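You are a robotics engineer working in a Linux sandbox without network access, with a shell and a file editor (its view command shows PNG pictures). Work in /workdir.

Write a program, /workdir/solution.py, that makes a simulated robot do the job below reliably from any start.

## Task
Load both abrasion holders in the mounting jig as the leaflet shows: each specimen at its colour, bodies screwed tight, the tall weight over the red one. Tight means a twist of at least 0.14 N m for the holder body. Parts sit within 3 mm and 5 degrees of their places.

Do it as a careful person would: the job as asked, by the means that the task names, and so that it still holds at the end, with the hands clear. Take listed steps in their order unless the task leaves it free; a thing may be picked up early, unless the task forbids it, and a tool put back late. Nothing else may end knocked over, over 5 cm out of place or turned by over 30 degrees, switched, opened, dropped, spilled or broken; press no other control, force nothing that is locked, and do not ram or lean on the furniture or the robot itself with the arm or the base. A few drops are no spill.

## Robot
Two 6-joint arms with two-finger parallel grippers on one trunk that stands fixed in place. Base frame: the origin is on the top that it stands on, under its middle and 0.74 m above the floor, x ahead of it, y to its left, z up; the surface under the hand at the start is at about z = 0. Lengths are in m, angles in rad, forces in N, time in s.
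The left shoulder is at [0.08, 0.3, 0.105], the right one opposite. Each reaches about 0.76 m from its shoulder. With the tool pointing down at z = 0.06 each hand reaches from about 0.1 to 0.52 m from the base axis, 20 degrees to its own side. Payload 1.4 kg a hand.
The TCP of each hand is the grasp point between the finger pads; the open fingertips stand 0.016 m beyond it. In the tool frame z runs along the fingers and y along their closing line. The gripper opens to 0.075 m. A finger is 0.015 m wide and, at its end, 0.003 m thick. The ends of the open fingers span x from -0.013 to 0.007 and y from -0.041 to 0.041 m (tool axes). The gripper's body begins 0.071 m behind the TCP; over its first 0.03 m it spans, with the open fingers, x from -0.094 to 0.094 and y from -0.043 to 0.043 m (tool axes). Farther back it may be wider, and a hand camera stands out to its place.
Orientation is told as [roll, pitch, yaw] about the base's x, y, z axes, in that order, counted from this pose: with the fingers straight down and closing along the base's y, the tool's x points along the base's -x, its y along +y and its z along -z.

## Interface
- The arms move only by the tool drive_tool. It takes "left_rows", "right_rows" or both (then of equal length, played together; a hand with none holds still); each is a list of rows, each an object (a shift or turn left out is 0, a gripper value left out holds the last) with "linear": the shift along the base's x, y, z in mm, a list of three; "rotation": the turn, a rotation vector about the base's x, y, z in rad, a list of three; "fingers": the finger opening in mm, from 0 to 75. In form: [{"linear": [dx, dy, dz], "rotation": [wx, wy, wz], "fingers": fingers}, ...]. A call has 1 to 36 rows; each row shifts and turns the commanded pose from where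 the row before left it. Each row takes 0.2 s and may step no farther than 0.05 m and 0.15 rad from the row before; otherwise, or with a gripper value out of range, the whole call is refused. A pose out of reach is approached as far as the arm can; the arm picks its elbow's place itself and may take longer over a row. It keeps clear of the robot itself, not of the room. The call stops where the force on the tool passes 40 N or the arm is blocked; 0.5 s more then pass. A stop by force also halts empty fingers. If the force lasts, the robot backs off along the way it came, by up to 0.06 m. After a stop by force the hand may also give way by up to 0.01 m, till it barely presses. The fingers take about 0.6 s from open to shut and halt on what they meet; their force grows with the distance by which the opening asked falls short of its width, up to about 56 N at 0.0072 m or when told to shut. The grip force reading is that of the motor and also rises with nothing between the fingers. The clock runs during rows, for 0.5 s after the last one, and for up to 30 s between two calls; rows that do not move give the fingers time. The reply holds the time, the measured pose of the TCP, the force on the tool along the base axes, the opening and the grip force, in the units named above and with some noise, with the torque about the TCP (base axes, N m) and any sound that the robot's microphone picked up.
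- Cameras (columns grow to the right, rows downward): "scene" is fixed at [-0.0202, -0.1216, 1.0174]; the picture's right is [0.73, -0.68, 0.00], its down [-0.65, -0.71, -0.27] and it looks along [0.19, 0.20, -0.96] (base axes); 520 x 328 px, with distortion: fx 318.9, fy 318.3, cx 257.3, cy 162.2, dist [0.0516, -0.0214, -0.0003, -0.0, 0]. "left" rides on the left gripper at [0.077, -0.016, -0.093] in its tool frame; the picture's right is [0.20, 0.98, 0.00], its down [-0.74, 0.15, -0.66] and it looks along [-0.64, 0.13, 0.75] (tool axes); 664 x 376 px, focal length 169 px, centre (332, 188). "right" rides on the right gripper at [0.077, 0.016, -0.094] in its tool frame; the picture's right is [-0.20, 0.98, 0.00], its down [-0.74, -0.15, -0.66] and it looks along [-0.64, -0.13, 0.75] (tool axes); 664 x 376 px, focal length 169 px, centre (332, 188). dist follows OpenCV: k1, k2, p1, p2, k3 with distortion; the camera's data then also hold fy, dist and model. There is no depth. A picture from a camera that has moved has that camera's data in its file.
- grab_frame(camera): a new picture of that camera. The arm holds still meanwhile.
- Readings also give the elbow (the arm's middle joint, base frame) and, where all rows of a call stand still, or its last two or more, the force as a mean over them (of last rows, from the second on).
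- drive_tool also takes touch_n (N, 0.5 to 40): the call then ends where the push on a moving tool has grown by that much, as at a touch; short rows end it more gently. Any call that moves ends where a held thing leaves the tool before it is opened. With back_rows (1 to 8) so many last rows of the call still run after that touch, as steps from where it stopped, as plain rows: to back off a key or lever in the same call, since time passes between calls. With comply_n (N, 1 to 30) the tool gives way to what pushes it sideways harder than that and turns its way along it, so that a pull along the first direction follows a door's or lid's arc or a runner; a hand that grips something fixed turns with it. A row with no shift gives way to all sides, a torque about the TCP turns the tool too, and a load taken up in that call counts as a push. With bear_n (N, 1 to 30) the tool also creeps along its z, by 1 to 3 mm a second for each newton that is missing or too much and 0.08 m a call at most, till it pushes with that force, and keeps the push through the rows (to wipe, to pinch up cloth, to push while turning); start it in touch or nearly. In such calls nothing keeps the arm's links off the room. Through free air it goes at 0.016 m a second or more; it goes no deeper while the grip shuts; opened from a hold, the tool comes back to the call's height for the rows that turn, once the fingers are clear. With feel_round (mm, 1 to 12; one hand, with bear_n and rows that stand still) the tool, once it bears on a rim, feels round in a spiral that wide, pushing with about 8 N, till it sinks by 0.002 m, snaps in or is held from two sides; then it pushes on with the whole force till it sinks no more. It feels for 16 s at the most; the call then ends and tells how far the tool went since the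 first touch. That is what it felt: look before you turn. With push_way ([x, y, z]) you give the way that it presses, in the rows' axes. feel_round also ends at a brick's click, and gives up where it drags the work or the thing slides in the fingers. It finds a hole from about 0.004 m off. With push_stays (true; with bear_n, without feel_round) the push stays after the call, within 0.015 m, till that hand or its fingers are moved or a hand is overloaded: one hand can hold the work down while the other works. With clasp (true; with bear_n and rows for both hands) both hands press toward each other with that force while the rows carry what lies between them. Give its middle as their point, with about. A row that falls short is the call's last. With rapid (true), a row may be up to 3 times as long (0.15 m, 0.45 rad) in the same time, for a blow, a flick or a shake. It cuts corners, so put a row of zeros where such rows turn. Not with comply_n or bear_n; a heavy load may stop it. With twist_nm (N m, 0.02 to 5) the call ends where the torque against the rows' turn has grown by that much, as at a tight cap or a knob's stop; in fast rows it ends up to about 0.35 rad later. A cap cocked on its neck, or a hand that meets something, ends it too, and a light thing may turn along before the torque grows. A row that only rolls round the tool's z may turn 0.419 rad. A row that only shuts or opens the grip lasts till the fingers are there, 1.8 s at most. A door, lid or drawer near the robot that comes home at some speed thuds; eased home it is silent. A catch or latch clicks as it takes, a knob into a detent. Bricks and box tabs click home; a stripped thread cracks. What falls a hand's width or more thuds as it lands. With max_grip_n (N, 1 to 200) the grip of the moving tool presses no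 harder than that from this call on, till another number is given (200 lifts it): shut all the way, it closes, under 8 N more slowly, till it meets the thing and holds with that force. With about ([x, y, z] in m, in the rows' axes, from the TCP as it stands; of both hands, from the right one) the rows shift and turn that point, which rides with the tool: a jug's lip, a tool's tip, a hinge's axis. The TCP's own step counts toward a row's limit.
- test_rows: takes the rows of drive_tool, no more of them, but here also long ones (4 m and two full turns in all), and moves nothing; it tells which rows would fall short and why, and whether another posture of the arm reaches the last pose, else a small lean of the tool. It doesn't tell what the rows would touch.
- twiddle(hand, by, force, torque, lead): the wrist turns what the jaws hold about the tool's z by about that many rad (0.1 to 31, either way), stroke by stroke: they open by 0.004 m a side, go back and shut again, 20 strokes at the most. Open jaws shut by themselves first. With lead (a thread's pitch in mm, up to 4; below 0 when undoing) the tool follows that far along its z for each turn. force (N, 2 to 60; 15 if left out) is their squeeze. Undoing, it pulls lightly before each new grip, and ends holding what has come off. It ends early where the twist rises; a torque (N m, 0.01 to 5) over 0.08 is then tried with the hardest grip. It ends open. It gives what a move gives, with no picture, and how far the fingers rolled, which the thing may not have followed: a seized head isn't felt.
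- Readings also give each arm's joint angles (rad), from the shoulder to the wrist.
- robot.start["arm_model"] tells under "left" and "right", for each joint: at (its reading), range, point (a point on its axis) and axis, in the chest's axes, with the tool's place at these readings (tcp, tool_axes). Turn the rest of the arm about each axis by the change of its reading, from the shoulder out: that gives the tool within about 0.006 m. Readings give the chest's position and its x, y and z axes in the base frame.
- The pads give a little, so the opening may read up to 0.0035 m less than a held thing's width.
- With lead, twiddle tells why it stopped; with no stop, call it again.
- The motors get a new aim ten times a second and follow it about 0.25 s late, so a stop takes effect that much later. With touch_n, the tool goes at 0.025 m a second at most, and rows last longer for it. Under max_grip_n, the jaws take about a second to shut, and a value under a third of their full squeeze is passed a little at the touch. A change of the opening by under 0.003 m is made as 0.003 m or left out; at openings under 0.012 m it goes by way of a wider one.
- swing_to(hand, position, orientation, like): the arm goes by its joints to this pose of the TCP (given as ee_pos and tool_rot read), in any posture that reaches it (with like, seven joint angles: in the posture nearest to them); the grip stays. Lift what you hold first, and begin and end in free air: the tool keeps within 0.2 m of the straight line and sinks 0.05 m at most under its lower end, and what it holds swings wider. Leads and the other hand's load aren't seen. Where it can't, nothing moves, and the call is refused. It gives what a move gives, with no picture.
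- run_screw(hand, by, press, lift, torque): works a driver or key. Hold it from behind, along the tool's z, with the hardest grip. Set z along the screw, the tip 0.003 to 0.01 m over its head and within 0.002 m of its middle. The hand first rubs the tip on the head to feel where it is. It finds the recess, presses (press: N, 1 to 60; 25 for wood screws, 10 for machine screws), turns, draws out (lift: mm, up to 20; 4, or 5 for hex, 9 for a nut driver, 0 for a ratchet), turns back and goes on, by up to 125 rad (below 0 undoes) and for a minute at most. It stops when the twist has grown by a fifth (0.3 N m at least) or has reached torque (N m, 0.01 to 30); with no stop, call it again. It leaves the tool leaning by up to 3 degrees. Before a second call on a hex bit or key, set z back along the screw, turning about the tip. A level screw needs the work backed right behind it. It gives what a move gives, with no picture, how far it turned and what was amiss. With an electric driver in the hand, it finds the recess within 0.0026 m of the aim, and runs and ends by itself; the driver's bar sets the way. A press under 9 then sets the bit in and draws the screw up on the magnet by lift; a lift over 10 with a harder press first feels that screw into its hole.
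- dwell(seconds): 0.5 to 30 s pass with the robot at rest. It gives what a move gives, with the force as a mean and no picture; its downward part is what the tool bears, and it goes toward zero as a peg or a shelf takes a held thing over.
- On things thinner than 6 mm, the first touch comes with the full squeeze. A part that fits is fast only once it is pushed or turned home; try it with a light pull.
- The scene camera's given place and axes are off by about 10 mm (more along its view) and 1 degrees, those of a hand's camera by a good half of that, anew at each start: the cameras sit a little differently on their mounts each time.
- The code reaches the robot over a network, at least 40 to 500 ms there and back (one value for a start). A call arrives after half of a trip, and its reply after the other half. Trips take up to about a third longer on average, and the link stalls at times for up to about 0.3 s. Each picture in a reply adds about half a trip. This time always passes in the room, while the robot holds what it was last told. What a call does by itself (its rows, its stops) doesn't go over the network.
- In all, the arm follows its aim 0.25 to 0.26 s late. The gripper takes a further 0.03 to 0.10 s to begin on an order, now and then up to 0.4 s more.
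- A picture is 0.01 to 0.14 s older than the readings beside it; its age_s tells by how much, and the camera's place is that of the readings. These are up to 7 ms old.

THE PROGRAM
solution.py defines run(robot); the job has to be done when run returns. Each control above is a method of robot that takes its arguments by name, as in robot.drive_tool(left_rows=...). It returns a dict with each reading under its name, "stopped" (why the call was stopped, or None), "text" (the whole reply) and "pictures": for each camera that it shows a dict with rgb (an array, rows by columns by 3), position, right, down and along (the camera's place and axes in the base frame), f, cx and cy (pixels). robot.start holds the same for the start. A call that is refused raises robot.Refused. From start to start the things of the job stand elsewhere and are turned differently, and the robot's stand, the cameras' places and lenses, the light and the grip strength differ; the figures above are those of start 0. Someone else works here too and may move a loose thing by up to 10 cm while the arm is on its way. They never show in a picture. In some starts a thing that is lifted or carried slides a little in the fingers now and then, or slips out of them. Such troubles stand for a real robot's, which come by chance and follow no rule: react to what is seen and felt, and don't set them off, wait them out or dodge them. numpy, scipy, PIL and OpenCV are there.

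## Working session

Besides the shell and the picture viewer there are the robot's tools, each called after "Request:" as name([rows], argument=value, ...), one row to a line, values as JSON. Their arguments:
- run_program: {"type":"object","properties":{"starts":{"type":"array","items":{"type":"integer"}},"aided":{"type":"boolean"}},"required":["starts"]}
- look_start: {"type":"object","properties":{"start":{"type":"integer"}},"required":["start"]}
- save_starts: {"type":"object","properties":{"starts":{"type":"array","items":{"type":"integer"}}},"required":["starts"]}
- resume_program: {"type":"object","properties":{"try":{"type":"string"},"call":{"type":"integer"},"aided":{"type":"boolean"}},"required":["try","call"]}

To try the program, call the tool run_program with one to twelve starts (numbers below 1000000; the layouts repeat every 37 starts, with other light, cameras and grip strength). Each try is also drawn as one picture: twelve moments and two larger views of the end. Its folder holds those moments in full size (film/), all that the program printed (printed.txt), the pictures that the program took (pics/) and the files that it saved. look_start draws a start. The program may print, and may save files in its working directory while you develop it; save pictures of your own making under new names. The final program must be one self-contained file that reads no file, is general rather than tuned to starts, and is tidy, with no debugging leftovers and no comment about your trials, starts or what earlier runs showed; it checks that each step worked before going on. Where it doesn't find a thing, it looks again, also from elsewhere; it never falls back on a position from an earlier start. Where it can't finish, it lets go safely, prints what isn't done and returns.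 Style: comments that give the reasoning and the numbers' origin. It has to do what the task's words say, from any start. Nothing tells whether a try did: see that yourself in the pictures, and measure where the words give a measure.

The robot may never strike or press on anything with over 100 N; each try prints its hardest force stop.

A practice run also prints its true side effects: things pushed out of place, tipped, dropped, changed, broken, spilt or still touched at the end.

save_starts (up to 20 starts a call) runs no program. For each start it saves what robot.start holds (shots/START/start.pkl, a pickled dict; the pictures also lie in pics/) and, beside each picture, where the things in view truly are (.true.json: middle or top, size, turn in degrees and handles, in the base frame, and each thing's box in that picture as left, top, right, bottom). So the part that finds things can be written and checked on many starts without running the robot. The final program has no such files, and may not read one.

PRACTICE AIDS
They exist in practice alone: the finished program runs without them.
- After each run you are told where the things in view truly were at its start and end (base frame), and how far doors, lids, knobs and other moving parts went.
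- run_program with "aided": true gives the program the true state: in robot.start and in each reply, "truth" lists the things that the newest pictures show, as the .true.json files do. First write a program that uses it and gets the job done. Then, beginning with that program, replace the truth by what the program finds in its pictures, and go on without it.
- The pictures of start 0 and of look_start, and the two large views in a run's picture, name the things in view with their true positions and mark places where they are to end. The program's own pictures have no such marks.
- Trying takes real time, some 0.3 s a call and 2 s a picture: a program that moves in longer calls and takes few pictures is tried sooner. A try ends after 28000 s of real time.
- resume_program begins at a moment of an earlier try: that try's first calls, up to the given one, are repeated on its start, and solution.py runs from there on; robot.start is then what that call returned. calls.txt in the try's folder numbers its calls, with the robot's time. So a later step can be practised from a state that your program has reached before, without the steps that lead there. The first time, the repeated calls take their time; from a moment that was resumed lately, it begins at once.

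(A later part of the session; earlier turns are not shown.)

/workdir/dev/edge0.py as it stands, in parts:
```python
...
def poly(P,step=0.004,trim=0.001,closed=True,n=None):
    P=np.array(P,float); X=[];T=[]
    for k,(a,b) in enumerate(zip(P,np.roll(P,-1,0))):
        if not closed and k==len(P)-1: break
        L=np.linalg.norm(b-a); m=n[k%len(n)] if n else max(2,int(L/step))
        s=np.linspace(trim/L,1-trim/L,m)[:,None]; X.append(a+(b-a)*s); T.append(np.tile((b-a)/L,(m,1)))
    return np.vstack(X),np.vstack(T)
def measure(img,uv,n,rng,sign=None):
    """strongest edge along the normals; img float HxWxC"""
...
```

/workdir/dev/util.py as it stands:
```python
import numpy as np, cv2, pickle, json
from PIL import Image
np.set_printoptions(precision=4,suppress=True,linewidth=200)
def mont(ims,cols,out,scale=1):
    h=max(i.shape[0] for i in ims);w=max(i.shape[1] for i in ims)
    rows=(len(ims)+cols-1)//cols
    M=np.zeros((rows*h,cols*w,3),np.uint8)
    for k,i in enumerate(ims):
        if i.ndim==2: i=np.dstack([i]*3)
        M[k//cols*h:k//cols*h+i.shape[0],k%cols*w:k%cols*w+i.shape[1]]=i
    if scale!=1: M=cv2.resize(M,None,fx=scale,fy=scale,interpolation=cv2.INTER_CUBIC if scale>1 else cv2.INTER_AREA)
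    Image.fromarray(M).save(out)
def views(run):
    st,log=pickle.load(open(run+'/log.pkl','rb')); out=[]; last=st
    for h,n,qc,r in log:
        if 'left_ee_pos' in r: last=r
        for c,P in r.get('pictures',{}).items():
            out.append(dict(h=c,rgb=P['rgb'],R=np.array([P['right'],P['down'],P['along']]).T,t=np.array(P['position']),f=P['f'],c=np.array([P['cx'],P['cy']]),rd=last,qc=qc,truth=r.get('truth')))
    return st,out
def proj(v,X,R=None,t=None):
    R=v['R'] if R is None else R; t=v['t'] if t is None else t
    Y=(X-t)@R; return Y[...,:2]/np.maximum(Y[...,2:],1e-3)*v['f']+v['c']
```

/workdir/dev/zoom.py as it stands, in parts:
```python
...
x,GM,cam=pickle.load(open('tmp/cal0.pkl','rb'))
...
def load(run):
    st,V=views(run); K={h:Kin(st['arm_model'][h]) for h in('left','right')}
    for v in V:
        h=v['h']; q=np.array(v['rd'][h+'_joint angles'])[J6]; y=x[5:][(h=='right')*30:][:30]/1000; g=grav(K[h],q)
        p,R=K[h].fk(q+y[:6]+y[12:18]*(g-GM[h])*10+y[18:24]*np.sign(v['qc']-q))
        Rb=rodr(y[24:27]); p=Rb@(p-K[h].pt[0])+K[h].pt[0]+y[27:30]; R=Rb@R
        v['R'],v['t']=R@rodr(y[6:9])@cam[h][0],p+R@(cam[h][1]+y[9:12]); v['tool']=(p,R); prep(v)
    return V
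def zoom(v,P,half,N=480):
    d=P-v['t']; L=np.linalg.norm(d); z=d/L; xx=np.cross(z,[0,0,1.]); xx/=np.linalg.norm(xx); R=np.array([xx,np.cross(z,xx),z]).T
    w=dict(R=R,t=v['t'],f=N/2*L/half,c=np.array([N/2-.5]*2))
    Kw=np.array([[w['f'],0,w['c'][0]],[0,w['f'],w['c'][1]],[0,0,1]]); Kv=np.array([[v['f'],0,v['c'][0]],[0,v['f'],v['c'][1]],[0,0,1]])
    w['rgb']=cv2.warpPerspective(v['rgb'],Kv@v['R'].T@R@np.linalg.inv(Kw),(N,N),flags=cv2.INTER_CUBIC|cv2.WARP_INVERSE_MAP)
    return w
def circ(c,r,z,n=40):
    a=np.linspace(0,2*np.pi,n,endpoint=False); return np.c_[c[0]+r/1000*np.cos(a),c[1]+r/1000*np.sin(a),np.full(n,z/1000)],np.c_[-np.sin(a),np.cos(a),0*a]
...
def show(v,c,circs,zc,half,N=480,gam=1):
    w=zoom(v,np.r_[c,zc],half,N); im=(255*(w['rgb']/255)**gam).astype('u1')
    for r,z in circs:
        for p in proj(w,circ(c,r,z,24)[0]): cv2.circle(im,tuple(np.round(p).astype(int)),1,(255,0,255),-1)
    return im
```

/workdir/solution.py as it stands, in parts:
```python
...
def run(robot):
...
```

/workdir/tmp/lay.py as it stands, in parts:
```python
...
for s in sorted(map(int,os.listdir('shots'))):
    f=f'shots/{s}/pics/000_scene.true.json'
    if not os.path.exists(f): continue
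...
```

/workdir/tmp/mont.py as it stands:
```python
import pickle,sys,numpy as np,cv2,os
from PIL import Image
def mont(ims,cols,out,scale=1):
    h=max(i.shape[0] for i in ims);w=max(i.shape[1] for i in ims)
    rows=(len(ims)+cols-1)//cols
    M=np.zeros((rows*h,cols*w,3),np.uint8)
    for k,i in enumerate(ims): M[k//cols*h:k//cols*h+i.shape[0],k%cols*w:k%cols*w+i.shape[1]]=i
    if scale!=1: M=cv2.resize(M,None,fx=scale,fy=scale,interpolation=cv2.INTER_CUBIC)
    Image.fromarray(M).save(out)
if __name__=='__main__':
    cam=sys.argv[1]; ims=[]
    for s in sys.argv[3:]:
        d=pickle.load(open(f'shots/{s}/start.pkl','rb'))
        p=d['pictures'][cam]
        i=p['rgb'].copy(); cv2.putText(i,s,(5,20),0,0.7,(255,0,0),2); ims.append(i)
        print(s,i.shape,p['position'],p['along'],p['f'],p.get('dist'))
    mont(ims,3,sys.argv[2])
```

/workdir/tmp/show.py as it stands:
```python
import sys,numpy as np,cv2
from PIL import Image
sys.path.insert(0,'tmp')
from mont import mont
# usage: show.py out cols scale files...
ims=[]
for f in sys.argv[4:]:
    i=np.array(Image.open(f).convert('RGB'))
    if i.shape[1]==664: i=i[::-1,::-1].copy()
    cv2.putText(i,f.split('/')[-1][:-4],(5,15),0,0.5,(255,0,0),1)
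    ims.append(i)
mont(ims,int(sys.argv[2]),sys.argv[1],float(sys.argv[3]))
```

View /workdir/tmp/a.png

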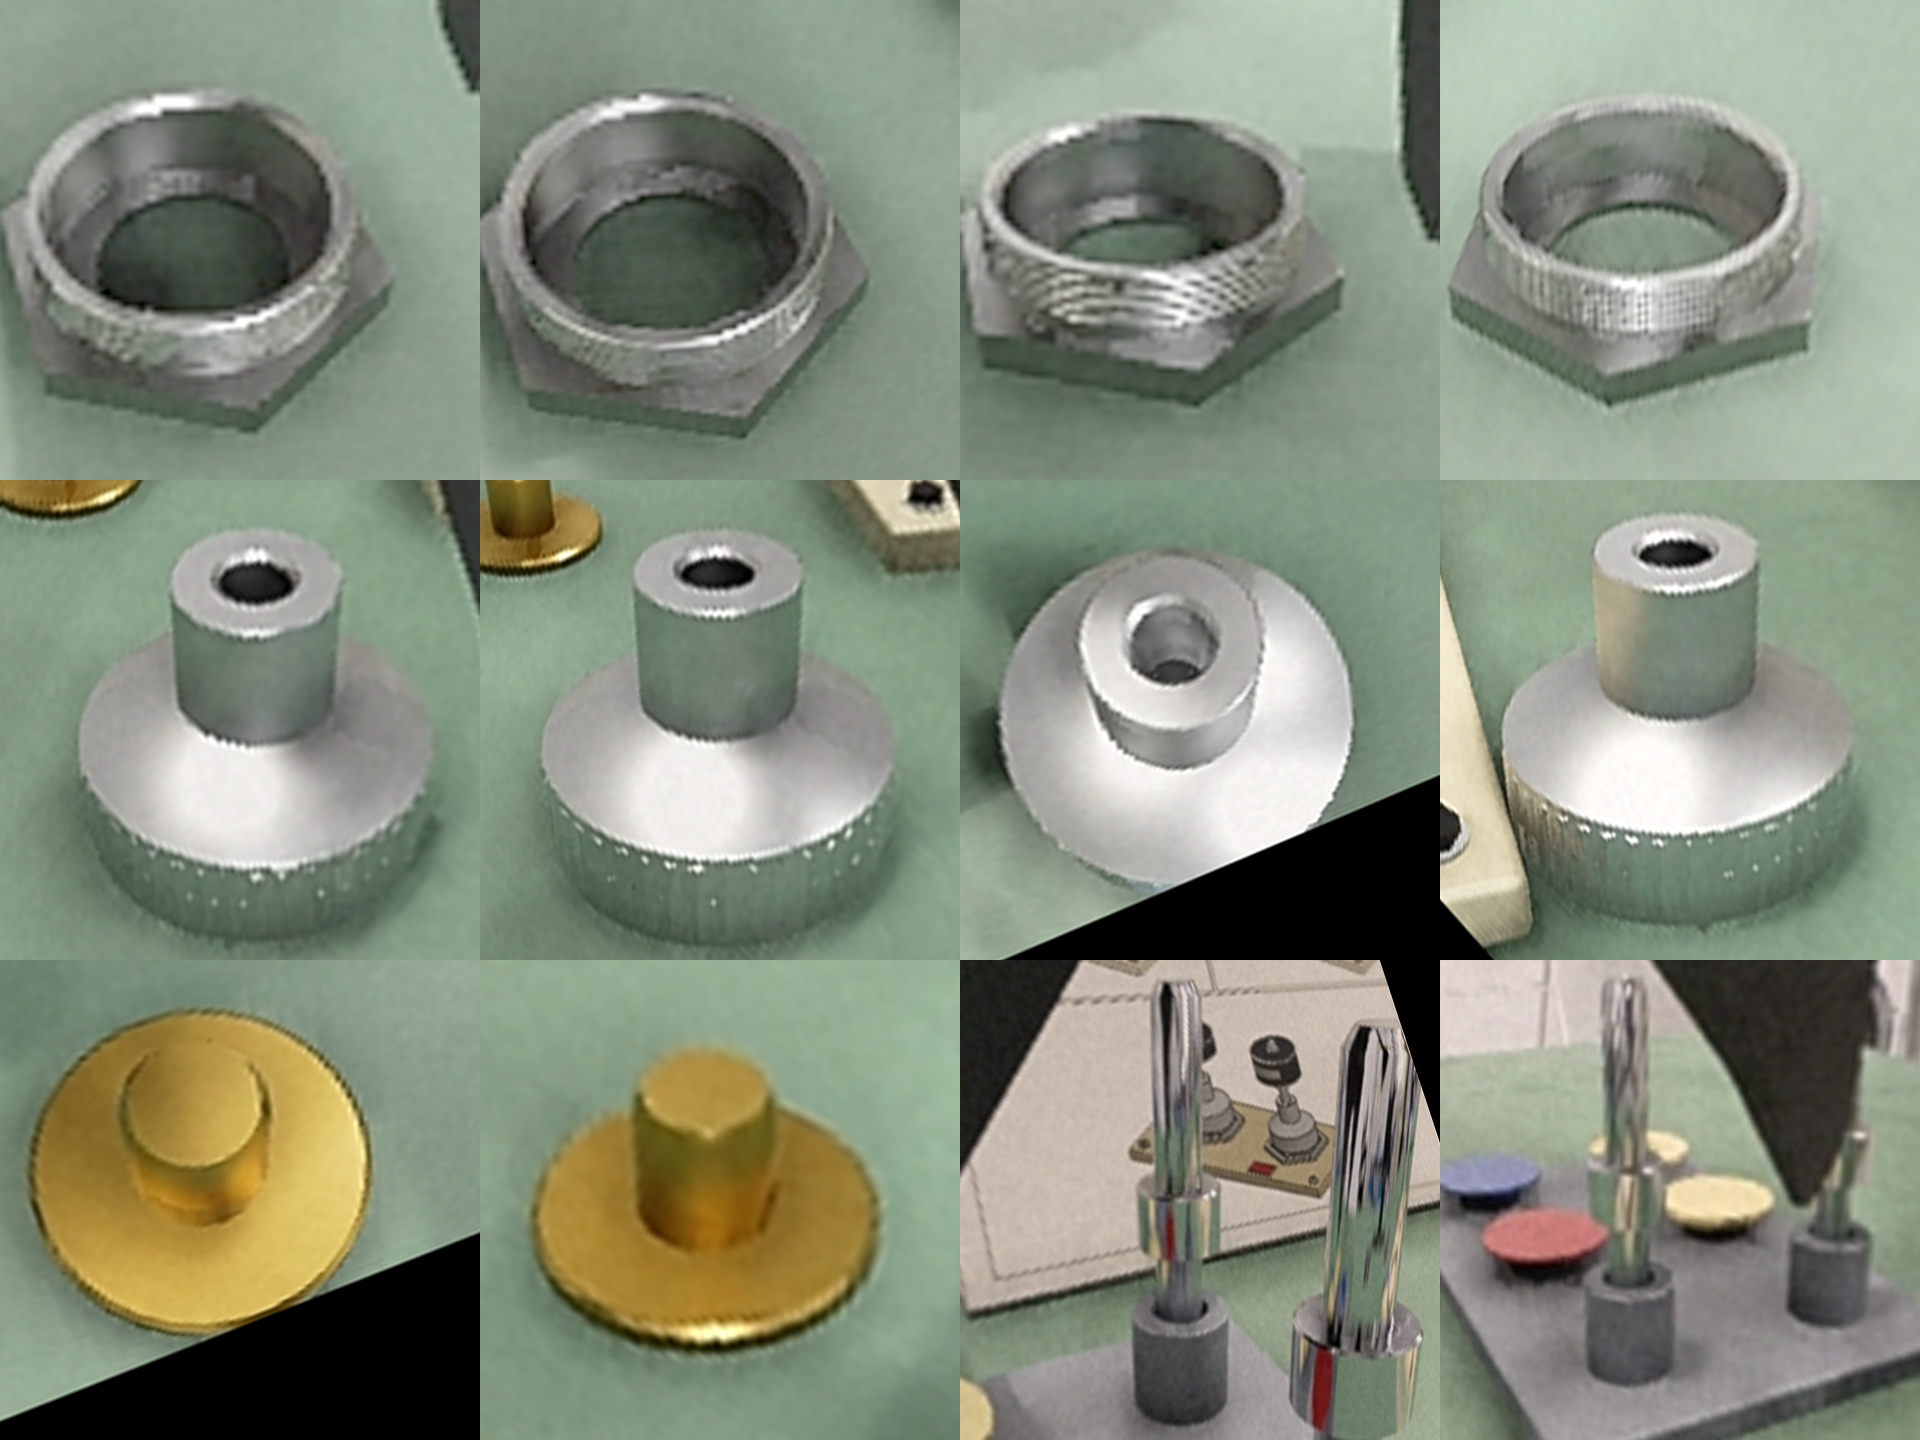

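```bash
cd /workdir; cat > tmp/t.py <<'E'
import sys; sys.path.insert(0,'dev')
from zoom import *
V=load('runs/007_start0'); W=load('runs/006_start0')
def fitdims(vs,G,free,mod,zc,half,gam=1):
    offs=[np.array(list(c)+[0.]) for v,c in vs]
    for it,rng in enumerate((6,5,4,3,2,2,1.5,1.5,1,1)):
        obs=[]; fr=free if it>3 else []
        for (v,c),o in zip(vs,offs):
            X,T,ok=mod(G,v['t']-o); uv=proj(v,X+o); d=proj(v,X+o+1e-4*T)-uv; n=np.c_[d[:,1],-d[:,0]]; n/=np.linalg.norm(n,axis=1)[:,None]
            of,s=measure(v['img'],uv,n,rng); ok&=(uv[:,1]>3)&(s>8); obs.append((ok,(uv+of[:,None]*n)[ok],n[ok],np.minimum(s/40,1)[ok],v['t']-o))
        def f(x):
            g=dict(G); g.update({k:G[k]+d for k,d in zip(fr,x)}); r=[]
            for j,((v,c),o,(ok,p,n,w,e)) in enumerate(zip(vs,offs,obs)):
                y=x[len(fr)+3*j:][:3]/1000
                r.append(((proj(v,mod(g,e)[0][ok]+o+y)-p)*n).sum(1)*w); r.append([(o[2]+y[2])*100])
            return np.concatenate(r)
        r=least_squares(f,np.zeros(len(fr)+3*len(vs)),loss='cauchy',f_scale=max(0.3,rng/4))
        G.update({k:round(float(G[k]+d),2) for k,d in zip(fr,r.x)}); offs=[o+r.x[len(fr)+3*j:][:3]/1000 for j,o in enumerate(offs)]
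    print(G,np.median(np.abs(r.fun)),[((o-np.r_[c,0])*1000).round(1).tolist() for o,(v,c) in zip(offs,vs)])
    ims=[]
    for (v,c),o in zip(vs[:4],offs):
        w=zoom(v,o+[0,0,zc],half,400); im=(255*(w['rgb']/255)**gam).astype('u1'); X,T,ok=mod(G,v['t']-o)
        for p in proj(w,X[ok]+o): cv2.circle(im,tuple(np.round(p).astype(int)),1,(255,0,255),-1)
        ims.append(im)
    return ims
def C(r,z,e,side=0,lim=0,n=36):
    X,T=circ((0,0),r,z,n); u=e[:2]/np.linalg.norm(e[:2]); c=X[:,:2]@u/(r/1000)
    return X,T,np.ones(n,bool) if side==0 else side*c>lim
def L(r,z0,z1,e,n=8):
    a=np.arctan2(e[1],e[0]); b=np.arccos(r/1000/np.linalg.norm(e[:2])); z=np.linspace(z0,z1,n)/1000
    X=np.vstack([np.c_[np.full(n,r/1000*np.cos(a+s*b)),np.full(n,r/1000*np.sin(a+s*b)),z] for s in(1,-1)]); return X,np.tile([0,0,1.],(2*n,1)),np.ones(2*n,bool)
def cat(*a): return [np.concatenate(x) for x in zip(*a)]
def H(r,z,yaw,e):
    a=np.radians(yaw+30+60*np.arange(6)); X,T=poly(np.c_[r/866*np.cos(a),r/866*np.sin(a),np.full(6,z/1000)],n=[8]); N=np.c_[T[:,1],-T[:,0]]
    return X,T,((e[:2]-X[:,:2])*N).sum(1)>0.01
ims=[]
ring=lambda g,e:cat(C(g['ro'],g['zt'],e,-1,0.1),C(g['ri'],g['zt'],e),C(g['rl'],g['zl'],e,-1,0.5),H(25,0,g['yaw'],e),H(25,g['zh'],g['yaw'],e))
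ims+=fitdims([(V[15],(.149,.193)),(V[16],(.149,.193)),(V[18],(.149,.193)),(W[26],(.149,.193))],dict(ro=23,ri=19.8,zt=16,rl=14.5,zl=0.5,zh=5,yaw=-128),['ro','ri','rl','zl','zh','yaw'],ring,.008,.034,.6)
body=lambda g,e:cat(C(g['rs'],g['zs'],e,1,-0.5),C(g['rn'],g['zn'],e,1,0.2),C(g['rn'],48,e),C(g['rb'],g['zb'],e,-1,0.2),C(g['rc'],48,e,1,.3),L(g['rn'],38,46,e))
ims+=fitdims([(V[8],(.171,-.078)),(V[9],(.171,-.077)),(V[10],(.170,-.073)),(V[22],(.369,.019))],dict(rs=27.3,zs=17,rn=11,zn=27,rb=5.5,zb=47,rc=6.2),['zs','rn','zn','rb','zb','rc'],body,.024,.036)
ins=lambda g,e:cat(C(19,g['zd'],e,-1,-0.0),C(19,0,e,1,0.2),C(g['rt'],20,e),L(g['rs'],8,16,e))
ims+=fitdims([(V[9],(.186,-.192)),(V[11],(.144,.032)),(V[13],(.144,.034)),(V[14],(.144,.034))],dict(zd=3,rt=6,rs=7),['zd','rt','rs'],ins,.008,.025)[:2]
wt=lambda g,e:cat(C(g['ro'],20,e,-1,-.2),C(g['ro'],0,e,1,.3),C(g['ri'],20,e))
ims+=fitdims([(V[22],(.38,-.102)),(V[21],(.38,-.102)),(V[20],(.38,-.102))],dict(ro=25,ri=5.8),['ro','ri'],wt,.008,.035,.5)[:2]
sp=lambda g,e:cat(C(g['rs'],10,e,1,.3),C(g['rs'],34,e,1,0),C(g['ri'],34,e,1,0),L(g['rs'],14,30,e),L(g['r'],64,96,e),L(9,46,54,e),C(9,g['z1'],e,1,0),C(9,g['z0'],e,1,0),C(g['rt'],105,e,-1))
ims+=fitdims([(V[2],(.41,.285)),(V[5],(.35,.286)),(V[1],(.41,.285)),(V[6],(.35,.286))],dict(rs=11,ri=6,r=5,z1=56,z0=44,rt=3.3),['rs','ri','r','z1','z0','rt'],sp,.055,.055)
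mont(ims,4,'tmp/a.png')
E
python3 tmp/t.py
```

```text
{'ro': 19.92, 'ri': 19.96, 'zt': 16, 'rl': 16.16, 'zl': -0.91, 'zh': 6.0, 'yaw': -127.42} 0.19252060188528342 [[6.9, 24.7, -29.3], [5.4, 13.3, -24.2], [-4.8, 11.0, -7.0], [-9.5, -1.4, -3.5]]
{'rs': 27.3, 'zs': 18.86, 'rn': 11.78, 'zn': 26.71, 'rb': 5.32, 'zb': 46.92, 'rc': 5.75} 0.16077658609288092 [[1.8, 5.3, -0.3], [-0.7, 4.4, -0.3], [1.1, 1.8, 0.1], [1.2, 4.1, 1.0]]
{'zd': 2.79, 'rt': 6.5, 'rs': 7.65} 0.13023040298726857 [[5.8, 2.4, -2.0], [-1.1, 7.4, -3.2], [-0.6, 3.0, -0.9], [-0.9, 2.9, -1.5]]
{'ro': 20.34, 'ri': 4.58} 0.16265005292392606 [[-5.8, -3.3, 11.5], [0.2, -1.0, -0.1], [13.8, 3.1, -13.0]]
{'rs': 11.67, 'ri': 6.5, 'r': 5.09, 'z1': 55.05, 'z0': 45.26, 'rt': 4.78} 0.18820571120252866 [[6.3, -1.2, -4.0], [8.6, 22.8, -11.5], [-0.7, 3.8, -1.8], [-8.6, -18.9, 2.6]]
```

View /workdir/tmp/a.png

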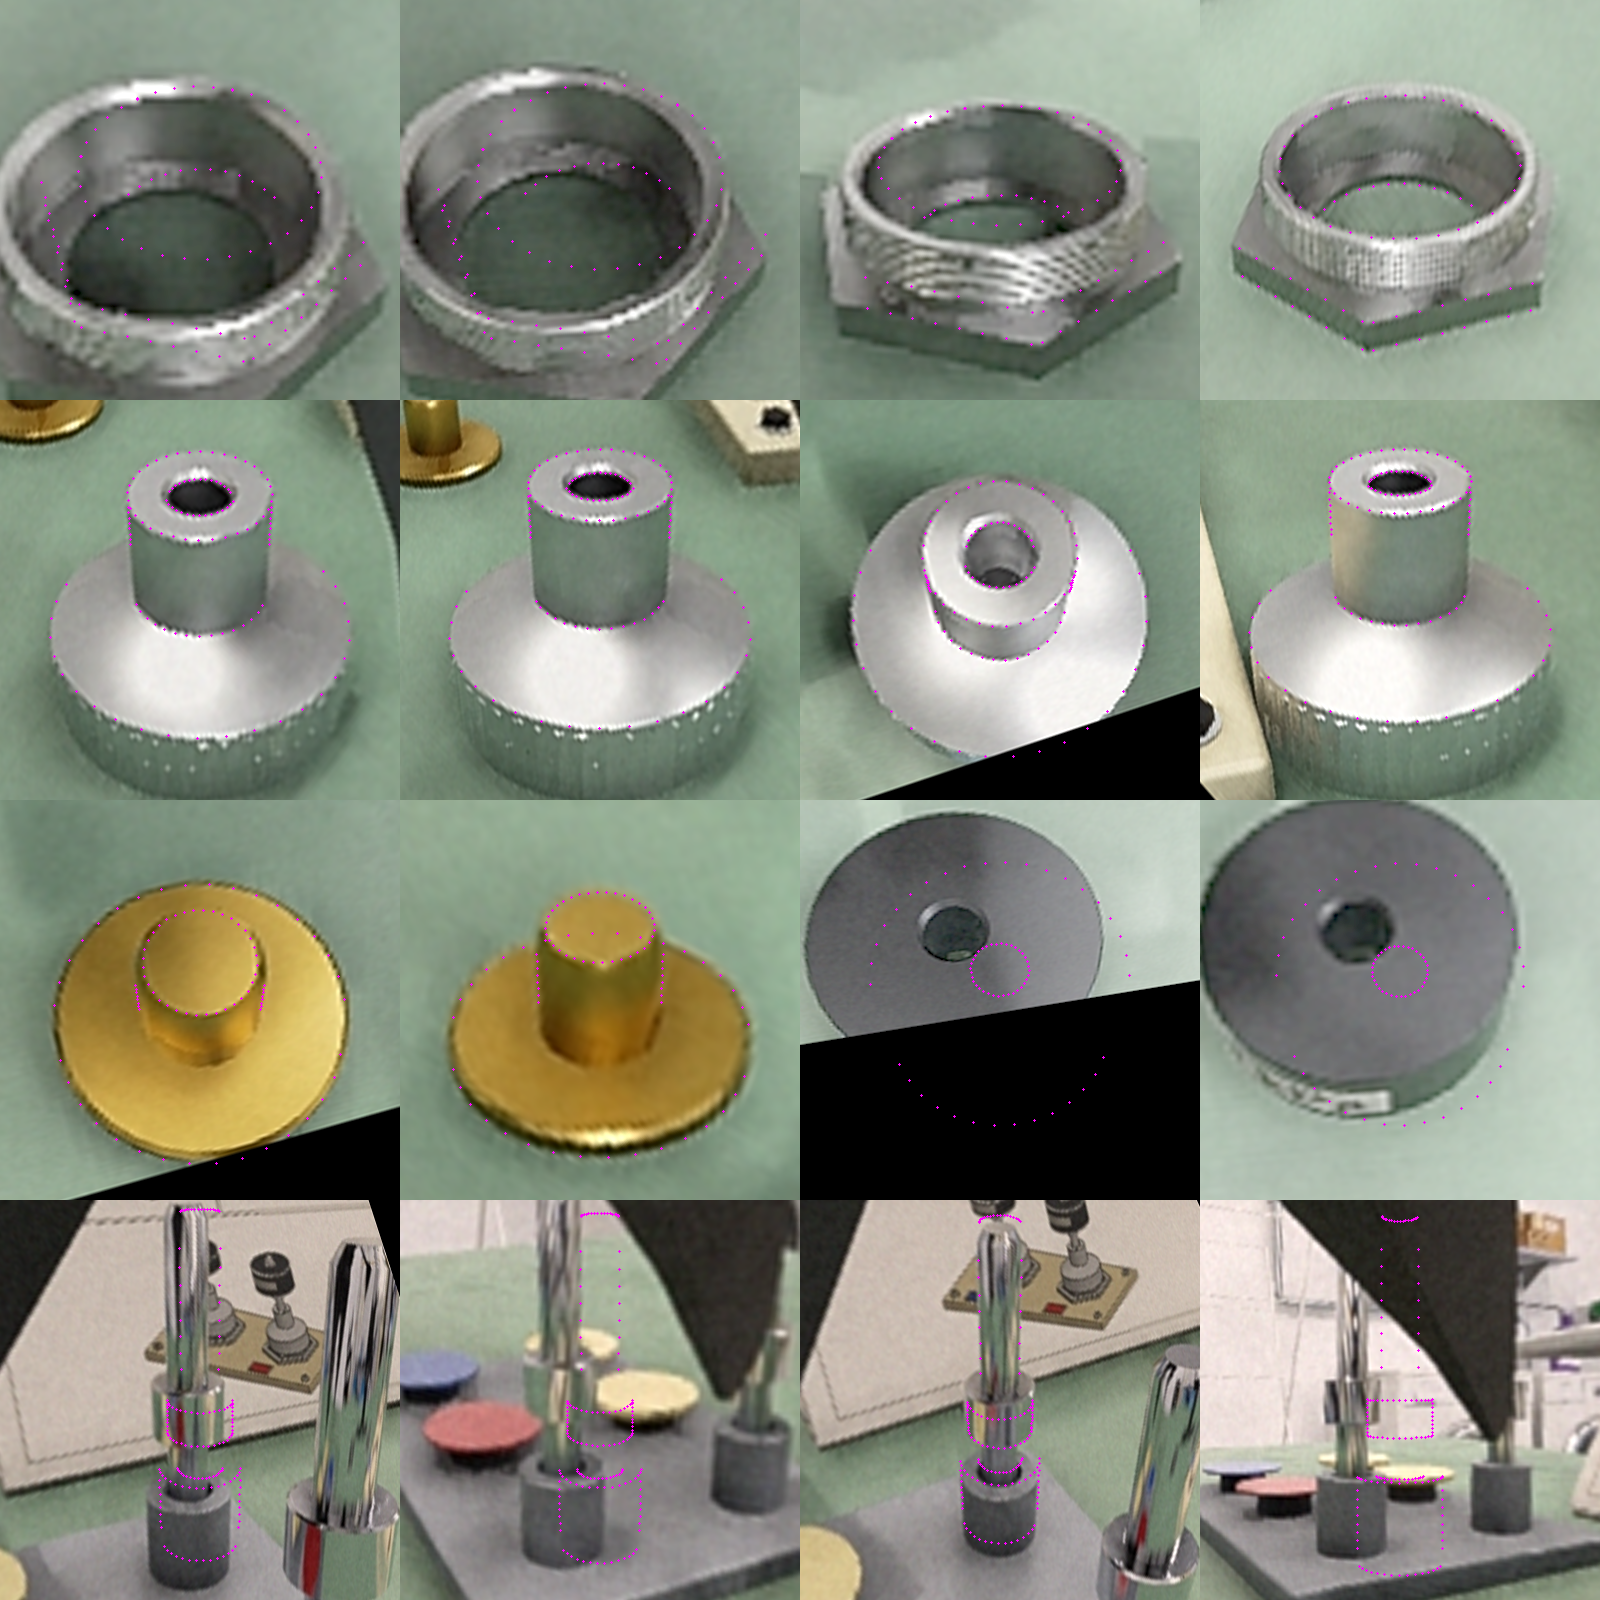

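```bash
cd /workdir; cat > tmp/t.py <<'E'
import sys,os; sys.path.insert(0,'dev')
from util import *
ims=[]
for s in sorted(map(int,os.listdir('shots'))):
    if not os.path.exists(f'shots/{s}/start.pkl'): continue
    d=pickle.load(open(f'shots/{s}/start.pkl','rb')); P=d['pictures']['scene']
    T=json.load(open(f'shots/{s}/pics/000_scene.true.json'))['things']
    X,Y=np.meshgrid(np.arange(.7,-.05,-.004),np.arange(.65,-.65,-.004),indexing='ij')
    W=np.stack([X,Y,0*X+0.01],-1); R=np.array([P['right'],P['down'],P['along']]).T
    C=(W-P['position'])@R; xy=C[...,:2]/C[...,2:]; r2=(xy**2).sum(-1,keepdims=True); uv=xy*(1+P['dist'][0]*r2+P['dist'][1]*r2**2)*P['f']+[P['cx'],P['cy']]
    im=cv2.remap(P['rgb'],uv[...,0].astype('f4'),uv[...,1].astype('f4'),cv2.INTER_LINEAR)
    f=im.astype(float)+1
    cream=((f[...,0]>f[...,1]*0.97)&(f[...,2]<f[...,1]*0.88)&(f[...,2]>f[...,1]*0.6)&(f[...,1]>150)).astype('f4')
    best=(-1,)
    for a in range(-60,61,5):
        k=np.zeros((81,81),'f4'); cv2.fillPoly(k,[cv2.boxPoints(((40,40),(66,37),-a)).round().astype(int)],-.5); cv2.fillPoly(k,[cv2.boxPoints(((40,40),(57,29),-a)).round().astype(int)],1)
        sc=cv2.filter2D(cream,-1,k); sc[:45]=0; i=np.unravel_index(sc.argmax(),sc.shape)
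        if sc[i]>best[0]: best=(sc[i],X[i],Y[i],a)
    print(s,np.round(best,2),d['left_ee_pos'],d['right_ee_pos'])
    cv2.putText(im,str(s),(5,20),0,0.7,(255,0,0),2); ims.append(im)
mont(ims,6,'tmp/a.png')
E
python3 tmp/t.py
```

```text
0 [356.5    0.25   0.04 -60.  ] [0.3977, 0.2944, 0.119] [0.3982, -0.2946, 0.1229]
1 [643.     0.34   0.13   5.  ] [0.3982, 0.294, 0.1223] [0.3986, -0.2943, 0.1217]
3 [1280.5     0.3     0.08   -5.  ] [0.3974, 0.2941, 0.1144] [0.3983, -0.2941, 0.1223]
4 [943.     0.35  -0.09  -5.  ] [0.3982, 0.2938, 0.1146] [0.3979, -0.2945, 0.1223]
5 [812.5    0.35   0.01   5.  ] [0.3974, 0.2942, 0.1138] [0.3976, -0.2949, 0.1215]
6 [1218.      0.33   -0.      0.  ] [0.3978, 0.2942, 0.1051] [0.3978, -0.2954, 0.1228]
7 [863.     0.33  -0.07   0.  ] [0.3974, 0.2936, 0.1146] [0.398, -0.2947, 0.1223]
8 [1035.      0.33    0.11    0.  ] [0.3989, 0.2938, 0.1145] [0.398, -0.2951, 0.1217]
9 [178.     0.32   0.03   5.  ] [0.3971, 0.2942, 0.1197] [0.3987, -0.295, 0.1263]
10 [452.     0.37  -0.12   0.  ] [0.3983, 0.2942, 0.1145] [0.3987, -0.2947, 0.1222]
11 [786.     0.35  -0.11  45.  ] [0.307, 0.2947, 0.1228] [0.3975, -0.2947, 0.1215]
12 [638.5    0.32  -0.08   0.  ] [0.3954, 0.2945, 0.1165] [0.3982, -0.2952, 0.1221]
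13 [1241.5     0.34   -0.1     0.  ] [0.3973, 0.2941, 0.1143] [0.3977, -0.2945, 0.1218]
14 [1093.      0.34    0.01   -5.  ] [0.3981, 0.2951, 0.1144] [0.3981, -0.2947, 0.1218]
15 [1391.      0.3     0.07  -45.  ] [0.3975, 0.2941, 0.1005] [0.38, -0.4052, 0.1229]
16 [566.5    0.35  -0.19   5.  ] [0.3976, 0.2944, 0.1138] [0.3987, -0.2949, 0.1217]
17 [210.5    0.33  -0.2    0.  ] [0.3976, 0.2941, 0.1143] [0.3982, -0.2953, 0.1218]
18 [940.5    0.34   0.03   0.  ] [0.3976, 0.2943, 0.1186] [0.3981, -0.2944, 0.122]
19 [642.5    0.36  -0.05   5.  ] [0.3976, 0.2944, 0.1144] [0.3983, -0.2944, 0.1223]
20 [649.     0.35  -0.07  -5.  ] [0.3974, 0.2945, 0.1165] [0.3976, -0.2946, 0.1229]
21 [1247.5     0.16    0.19   -5.  ] [0.1588, 0.5367, 0.1516] [0.398, -0.2956, 0.1219]
22 [1297.      0.3     0.01    5.  ] [0.3977, 0.2939, 0.1147] [0.3982, -0.2944, 0.1221]
23 [570.     0.38   0.13 -45.  ] [0.3971, 0.2941, 0.1178] [0.3064, -0.2944, 0.1251]
24 [972.5    0.22   0.12   0.  ] [0.206, 0.6223, 0.1087] [0.3976, -0.2943, 0.1218]
25 [141.     0.52  -0.31 -60.  ] [0.2008, 0.5194, 0.1147] [0.3974, -0.2948, 0.123]
26 [1301.5     0.34    0.11   -5.  ] [0.3981, 0.2945, 0.1144] [0.3974, -0.2947, 0.122]
27 [1014.5     0.33   -0.19    5.  ] [0.398, 0.2938, 0.1145] [0.3977, -0.2939, 0.1221]
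28 [761.     0.3   -0.16   0.  ] [0.3977, 0.2944, 0.1151] [0.3979, -0.2957, 0.1219]
29 [636.     0.32   0.01   0.  ] [0.3975, 0.2942, 0.1144] [0.3983, -0.2946, 0.122]
30 [1173.5     0.16    0.63  -55.  ] [0.3981, 0.2942, 0.1145] [0.398, -0.2949, 0.1216]
31 [1438.5     0.32    0.      0.  ] [0.3978, 0.2946, 0.114] [0.3983, -0.2954, 0.1221]
32 [1149.      0.35    0.15   -5.  ] [0.398, 0.2959, 0.1145] [0.3978, -0.2938, 0.1218]
33 [1272.5     0.33    0.01    0.  ] [0.3989, 0.2938, 0.1178] [0.3979, -0.2949, 0.1216]
34 [680.     0.26  -0.02   0.  ] [0.3975, 0.2948, 0.1137] [0.3979, -0.2952, 0.1215]
35 [406.5    0.3    0.08   0.  ] [0.3983, 0.2941, 0.1212] [0.3985, -0.2944, 0.1273]
36 [1132.      0.32   -0.09   -5.  ] [0.3978, 0.2941, 0.1144] [0.3983, -0.2943, 0.122]
```

View /workdir/tmp/a.png

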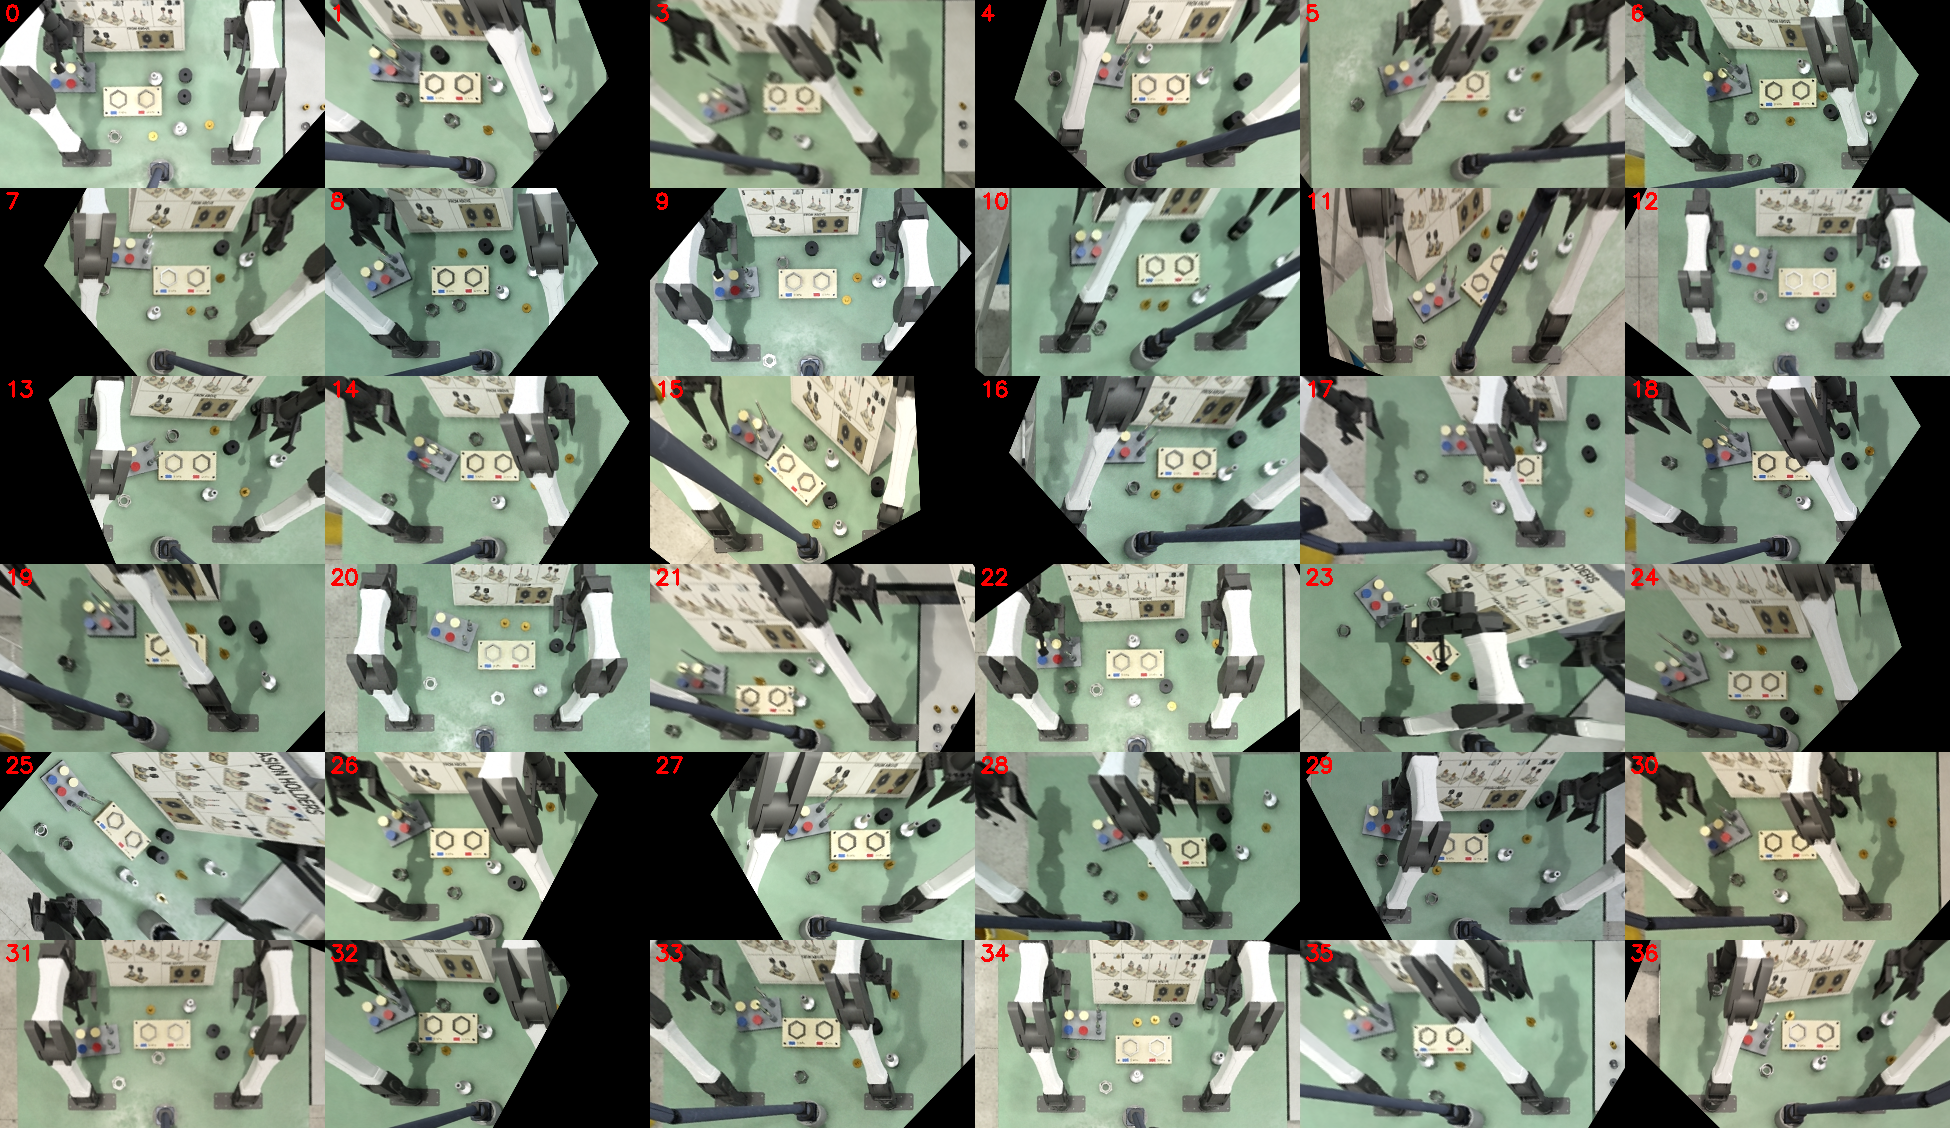

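```bash
cd /workdir
cat > tmp/t.py <<'E'
import sys; sys.path.insert(0,'dev')
from zoom import *
W=load('runs/006_start0')
ims=[]
for v in (W[0],W[3]):
    a=v['rgb'][::-1,::-1][40:240,170:520]; a=(255*(a/255)**0.5).astype('u1')
    a=cv2.resize(a,None,fx=4,fy=4,interpolation=cv2.INTER_CUBIC); ims.append(a); print(v['rd']['left_gripper_width'])
print([v['rd']['left_gripper_width'] for v in W[:7]])
mont(ims,1,'tmp/a.png')
E
python3 tmp/t.py
```

```text
0.0751
0.02
[0.0751, 0.05, 0.0381, 0.02, 0.01, 0.0, 0.0751]
```

View /workdir/tmp/a.png

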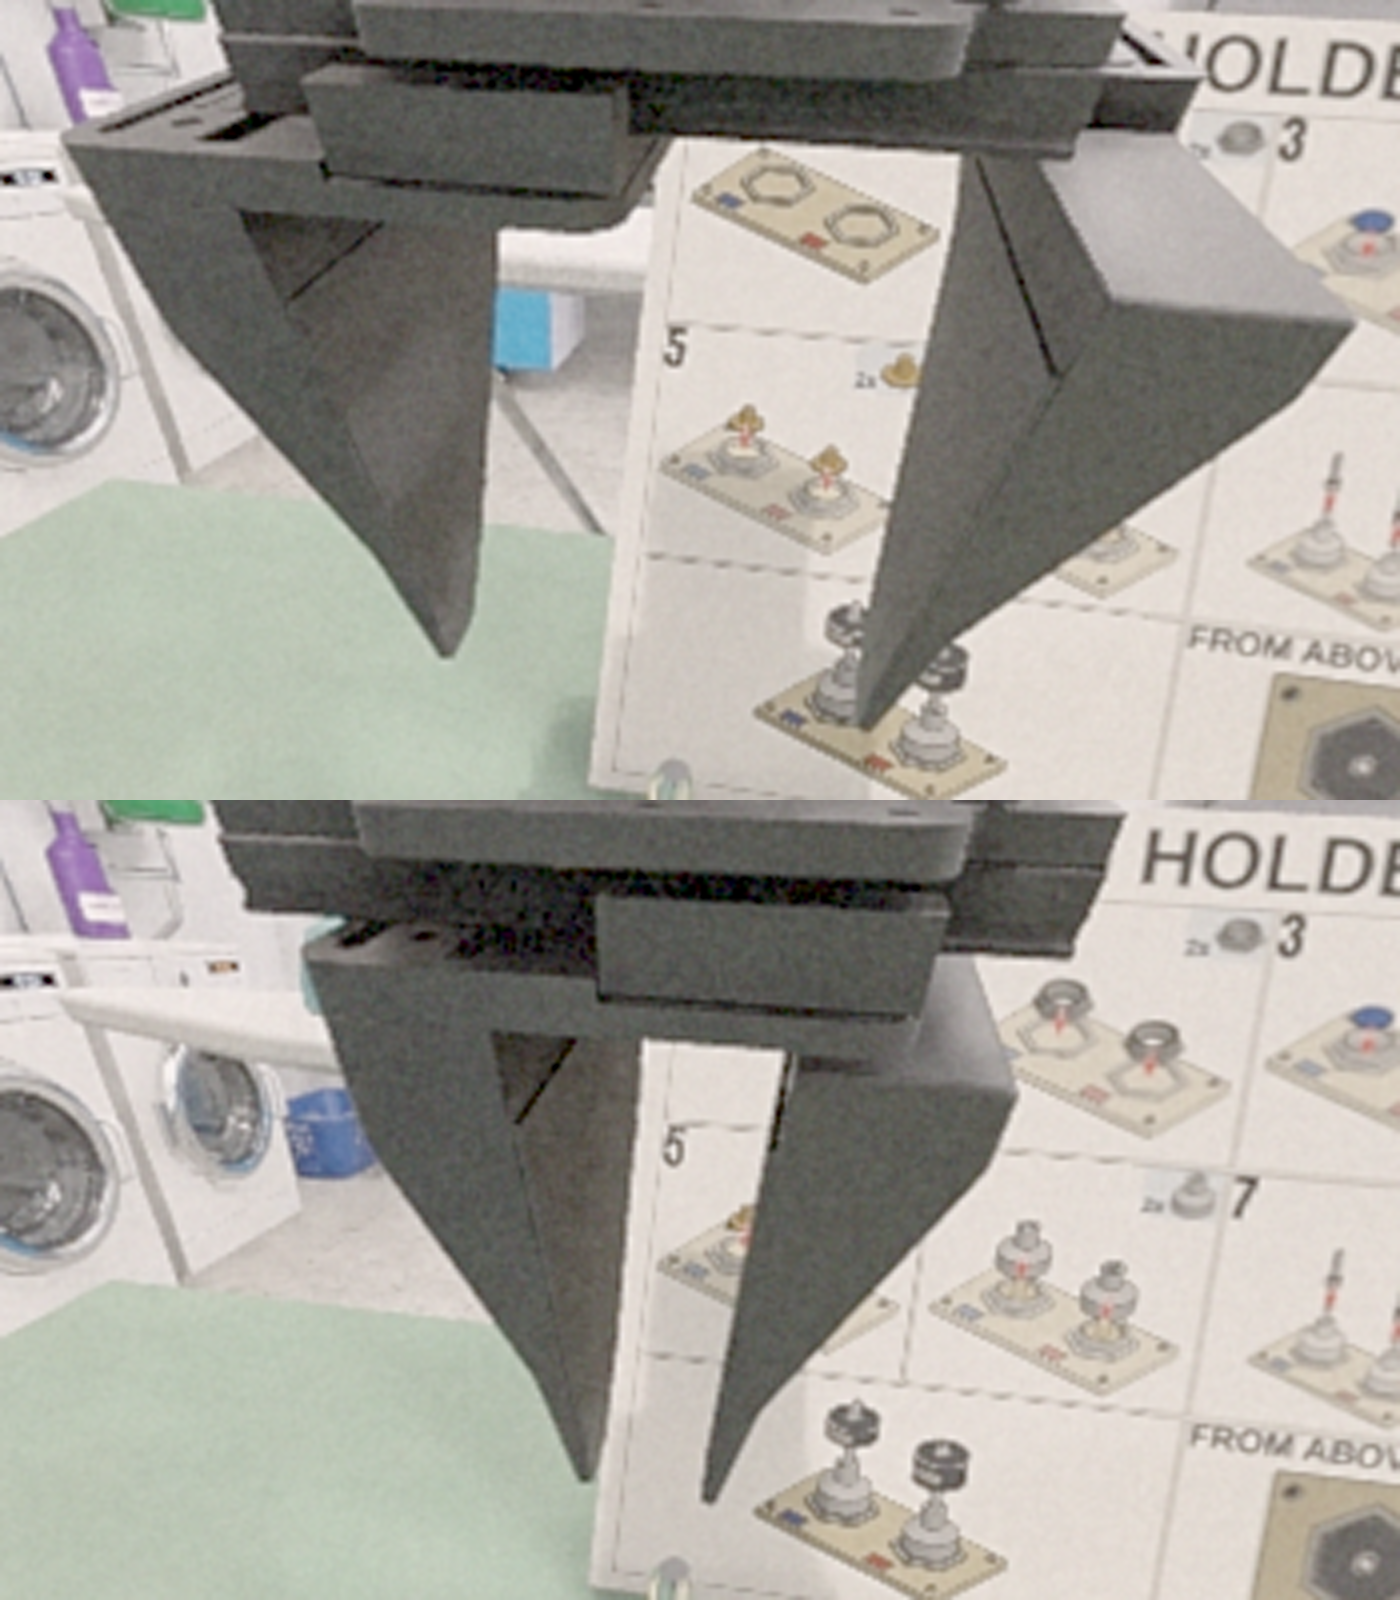

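```bash
cd /workdir; cat > tmp/t.py <<'E'
import sys; sys.path.insert(0,'dev')
from zoom import *
W=load('runs/006_start0'); v=W[0]; p,R=v['tool']; Rc=R.T@v['R']; tc=R.T@(v['t']-p); print(tc,Rc)
def ray(u):
    x=(u[0]+.5)/4-.5+170; y=(u[1]+.5)/4-.5+40
    return Rc@np.r_[(np.array([663-x,375-y])-v['c'])/v['f'],1]
def tri(a,b,s):
    ra,rb=ray(a),ray((b[0],b[1]-800)); oa=tc-[0,s*.03755,0]; ob=tc-[0,s*.01,0]
    k=np.linalg.lstsq(np.c_[ra,-rb],ob-oa,rcond=None)[0]; return ((oa+k[0]*ra+ob+k[1]*rb)/2*1000).round(1),round(np.linalg.norm(oa+k[0]*ra-ob-k[1]*rb)*1000,1)
def onpad(a,s,w=.03755):
    r=ray(a); return ((tc+r*(s*w-tc[1])/r[1])*1000).round(1)
for n,a,b in [('A',(65,143),(308,960)),('B',(172,328),(372,1152)),('C',(372,575),(535,1385)),('D',(438,657),(579,1480)),('E',(452,655),(592,1480)),('H',(290,298),(517,1123)),('H0',(240,208),(492,1030))]: print(n,tri(a,b,1))
for n,a in [('E',(452,655)),('F',(473,605)),('G',(497,232)),('H',(290,298))]: print('pad',n,onpad(a,1))
for n,a in [('E',(592,680)),('F',(604,625)),('G',(641,240)),('H',(517,323))]: print('pad20',n,onpad(a,1,.01))
for n,a,b in [('A',(1355,320),(1017,1097)),('B',(1300,400),(985,1168)),('C',(935,652),(755,1420)),('D',(872,728),(716,1503)),('E',(858,727),(703,1502)),('top',(1175,135),(950,925))]: print(n,tri(a,b,-1))
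for n,a in [('E',(858,727)),('F',(862,670)),('G',(960,155)),('H',(1057,372)),('I',(1112,298))]: print('pad',n,onpad(a,-1))
E
python3 tmp/t.py
```

```text
[ 0.0729 -0.0144 -0.0907] [[ 0.2017 -0.7371 -0.645 ]
 [ 0.9794  0.1473  0.138 ]
 [-0.0067 -0.6595  0.7516]]
A (array([  5.8,  23.5, -69.1]), np.float64(0.1))
B (array([  5. ,  24.1, -48.4]), np.float64(0.3))
C (array([  8.1,   7.6, -10.9]), np.float64(2.4))
D (array([ 7.5,  2.6, 13.2]), np.float64(0.2))
E (array([ 6.4,  0.5, 13.8]), np.float64(0.2))
H (array([  5.9,   4.3, -54.4]), np.float64(0.3))
H0 (array([  6.9,   5. , -64.4]), np.float64(0.2))
pad E [ 6.9 37.6 12.8]
pad F [-4.5 37.6 11.5]
pad G [-45.7  37.6 -42.9]
pad H [ 11.   37.6 -57.4]
pad20 E [ 7.8 10.  11.8]
pad20 F [-2.  10.   7.9]
pad20 G [-38.8  10.  -46.2]
pad20 H [ 16.1  10.  -59.8]
A (array([  5.7, -25.1, -61.7]), np.float64(0.4))
B (array([  7.9, -24.2, -55.4]), np.float64(0.1))
C (array([ 4. , -6.9, -6.9]), np.float64(0.7))
D (array([ 6.1, -2.6, 14.8]), np.float64(0.3))
E (array([ 6.2, -0.2, 15. ]), np.float64(0.3))
top (array([-39.3, -22.3, -63.7]), np.float64(0.1))
pad E [  6.7 -37.6  13.9]
pad F [ -3.3 -37.6  10.8]
pad G [-55.4 -37.6 -55.9]
pad H [ 15.6 -37.6 -59.9]
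pad I [ 18.5 -37.6 -67.5]
```

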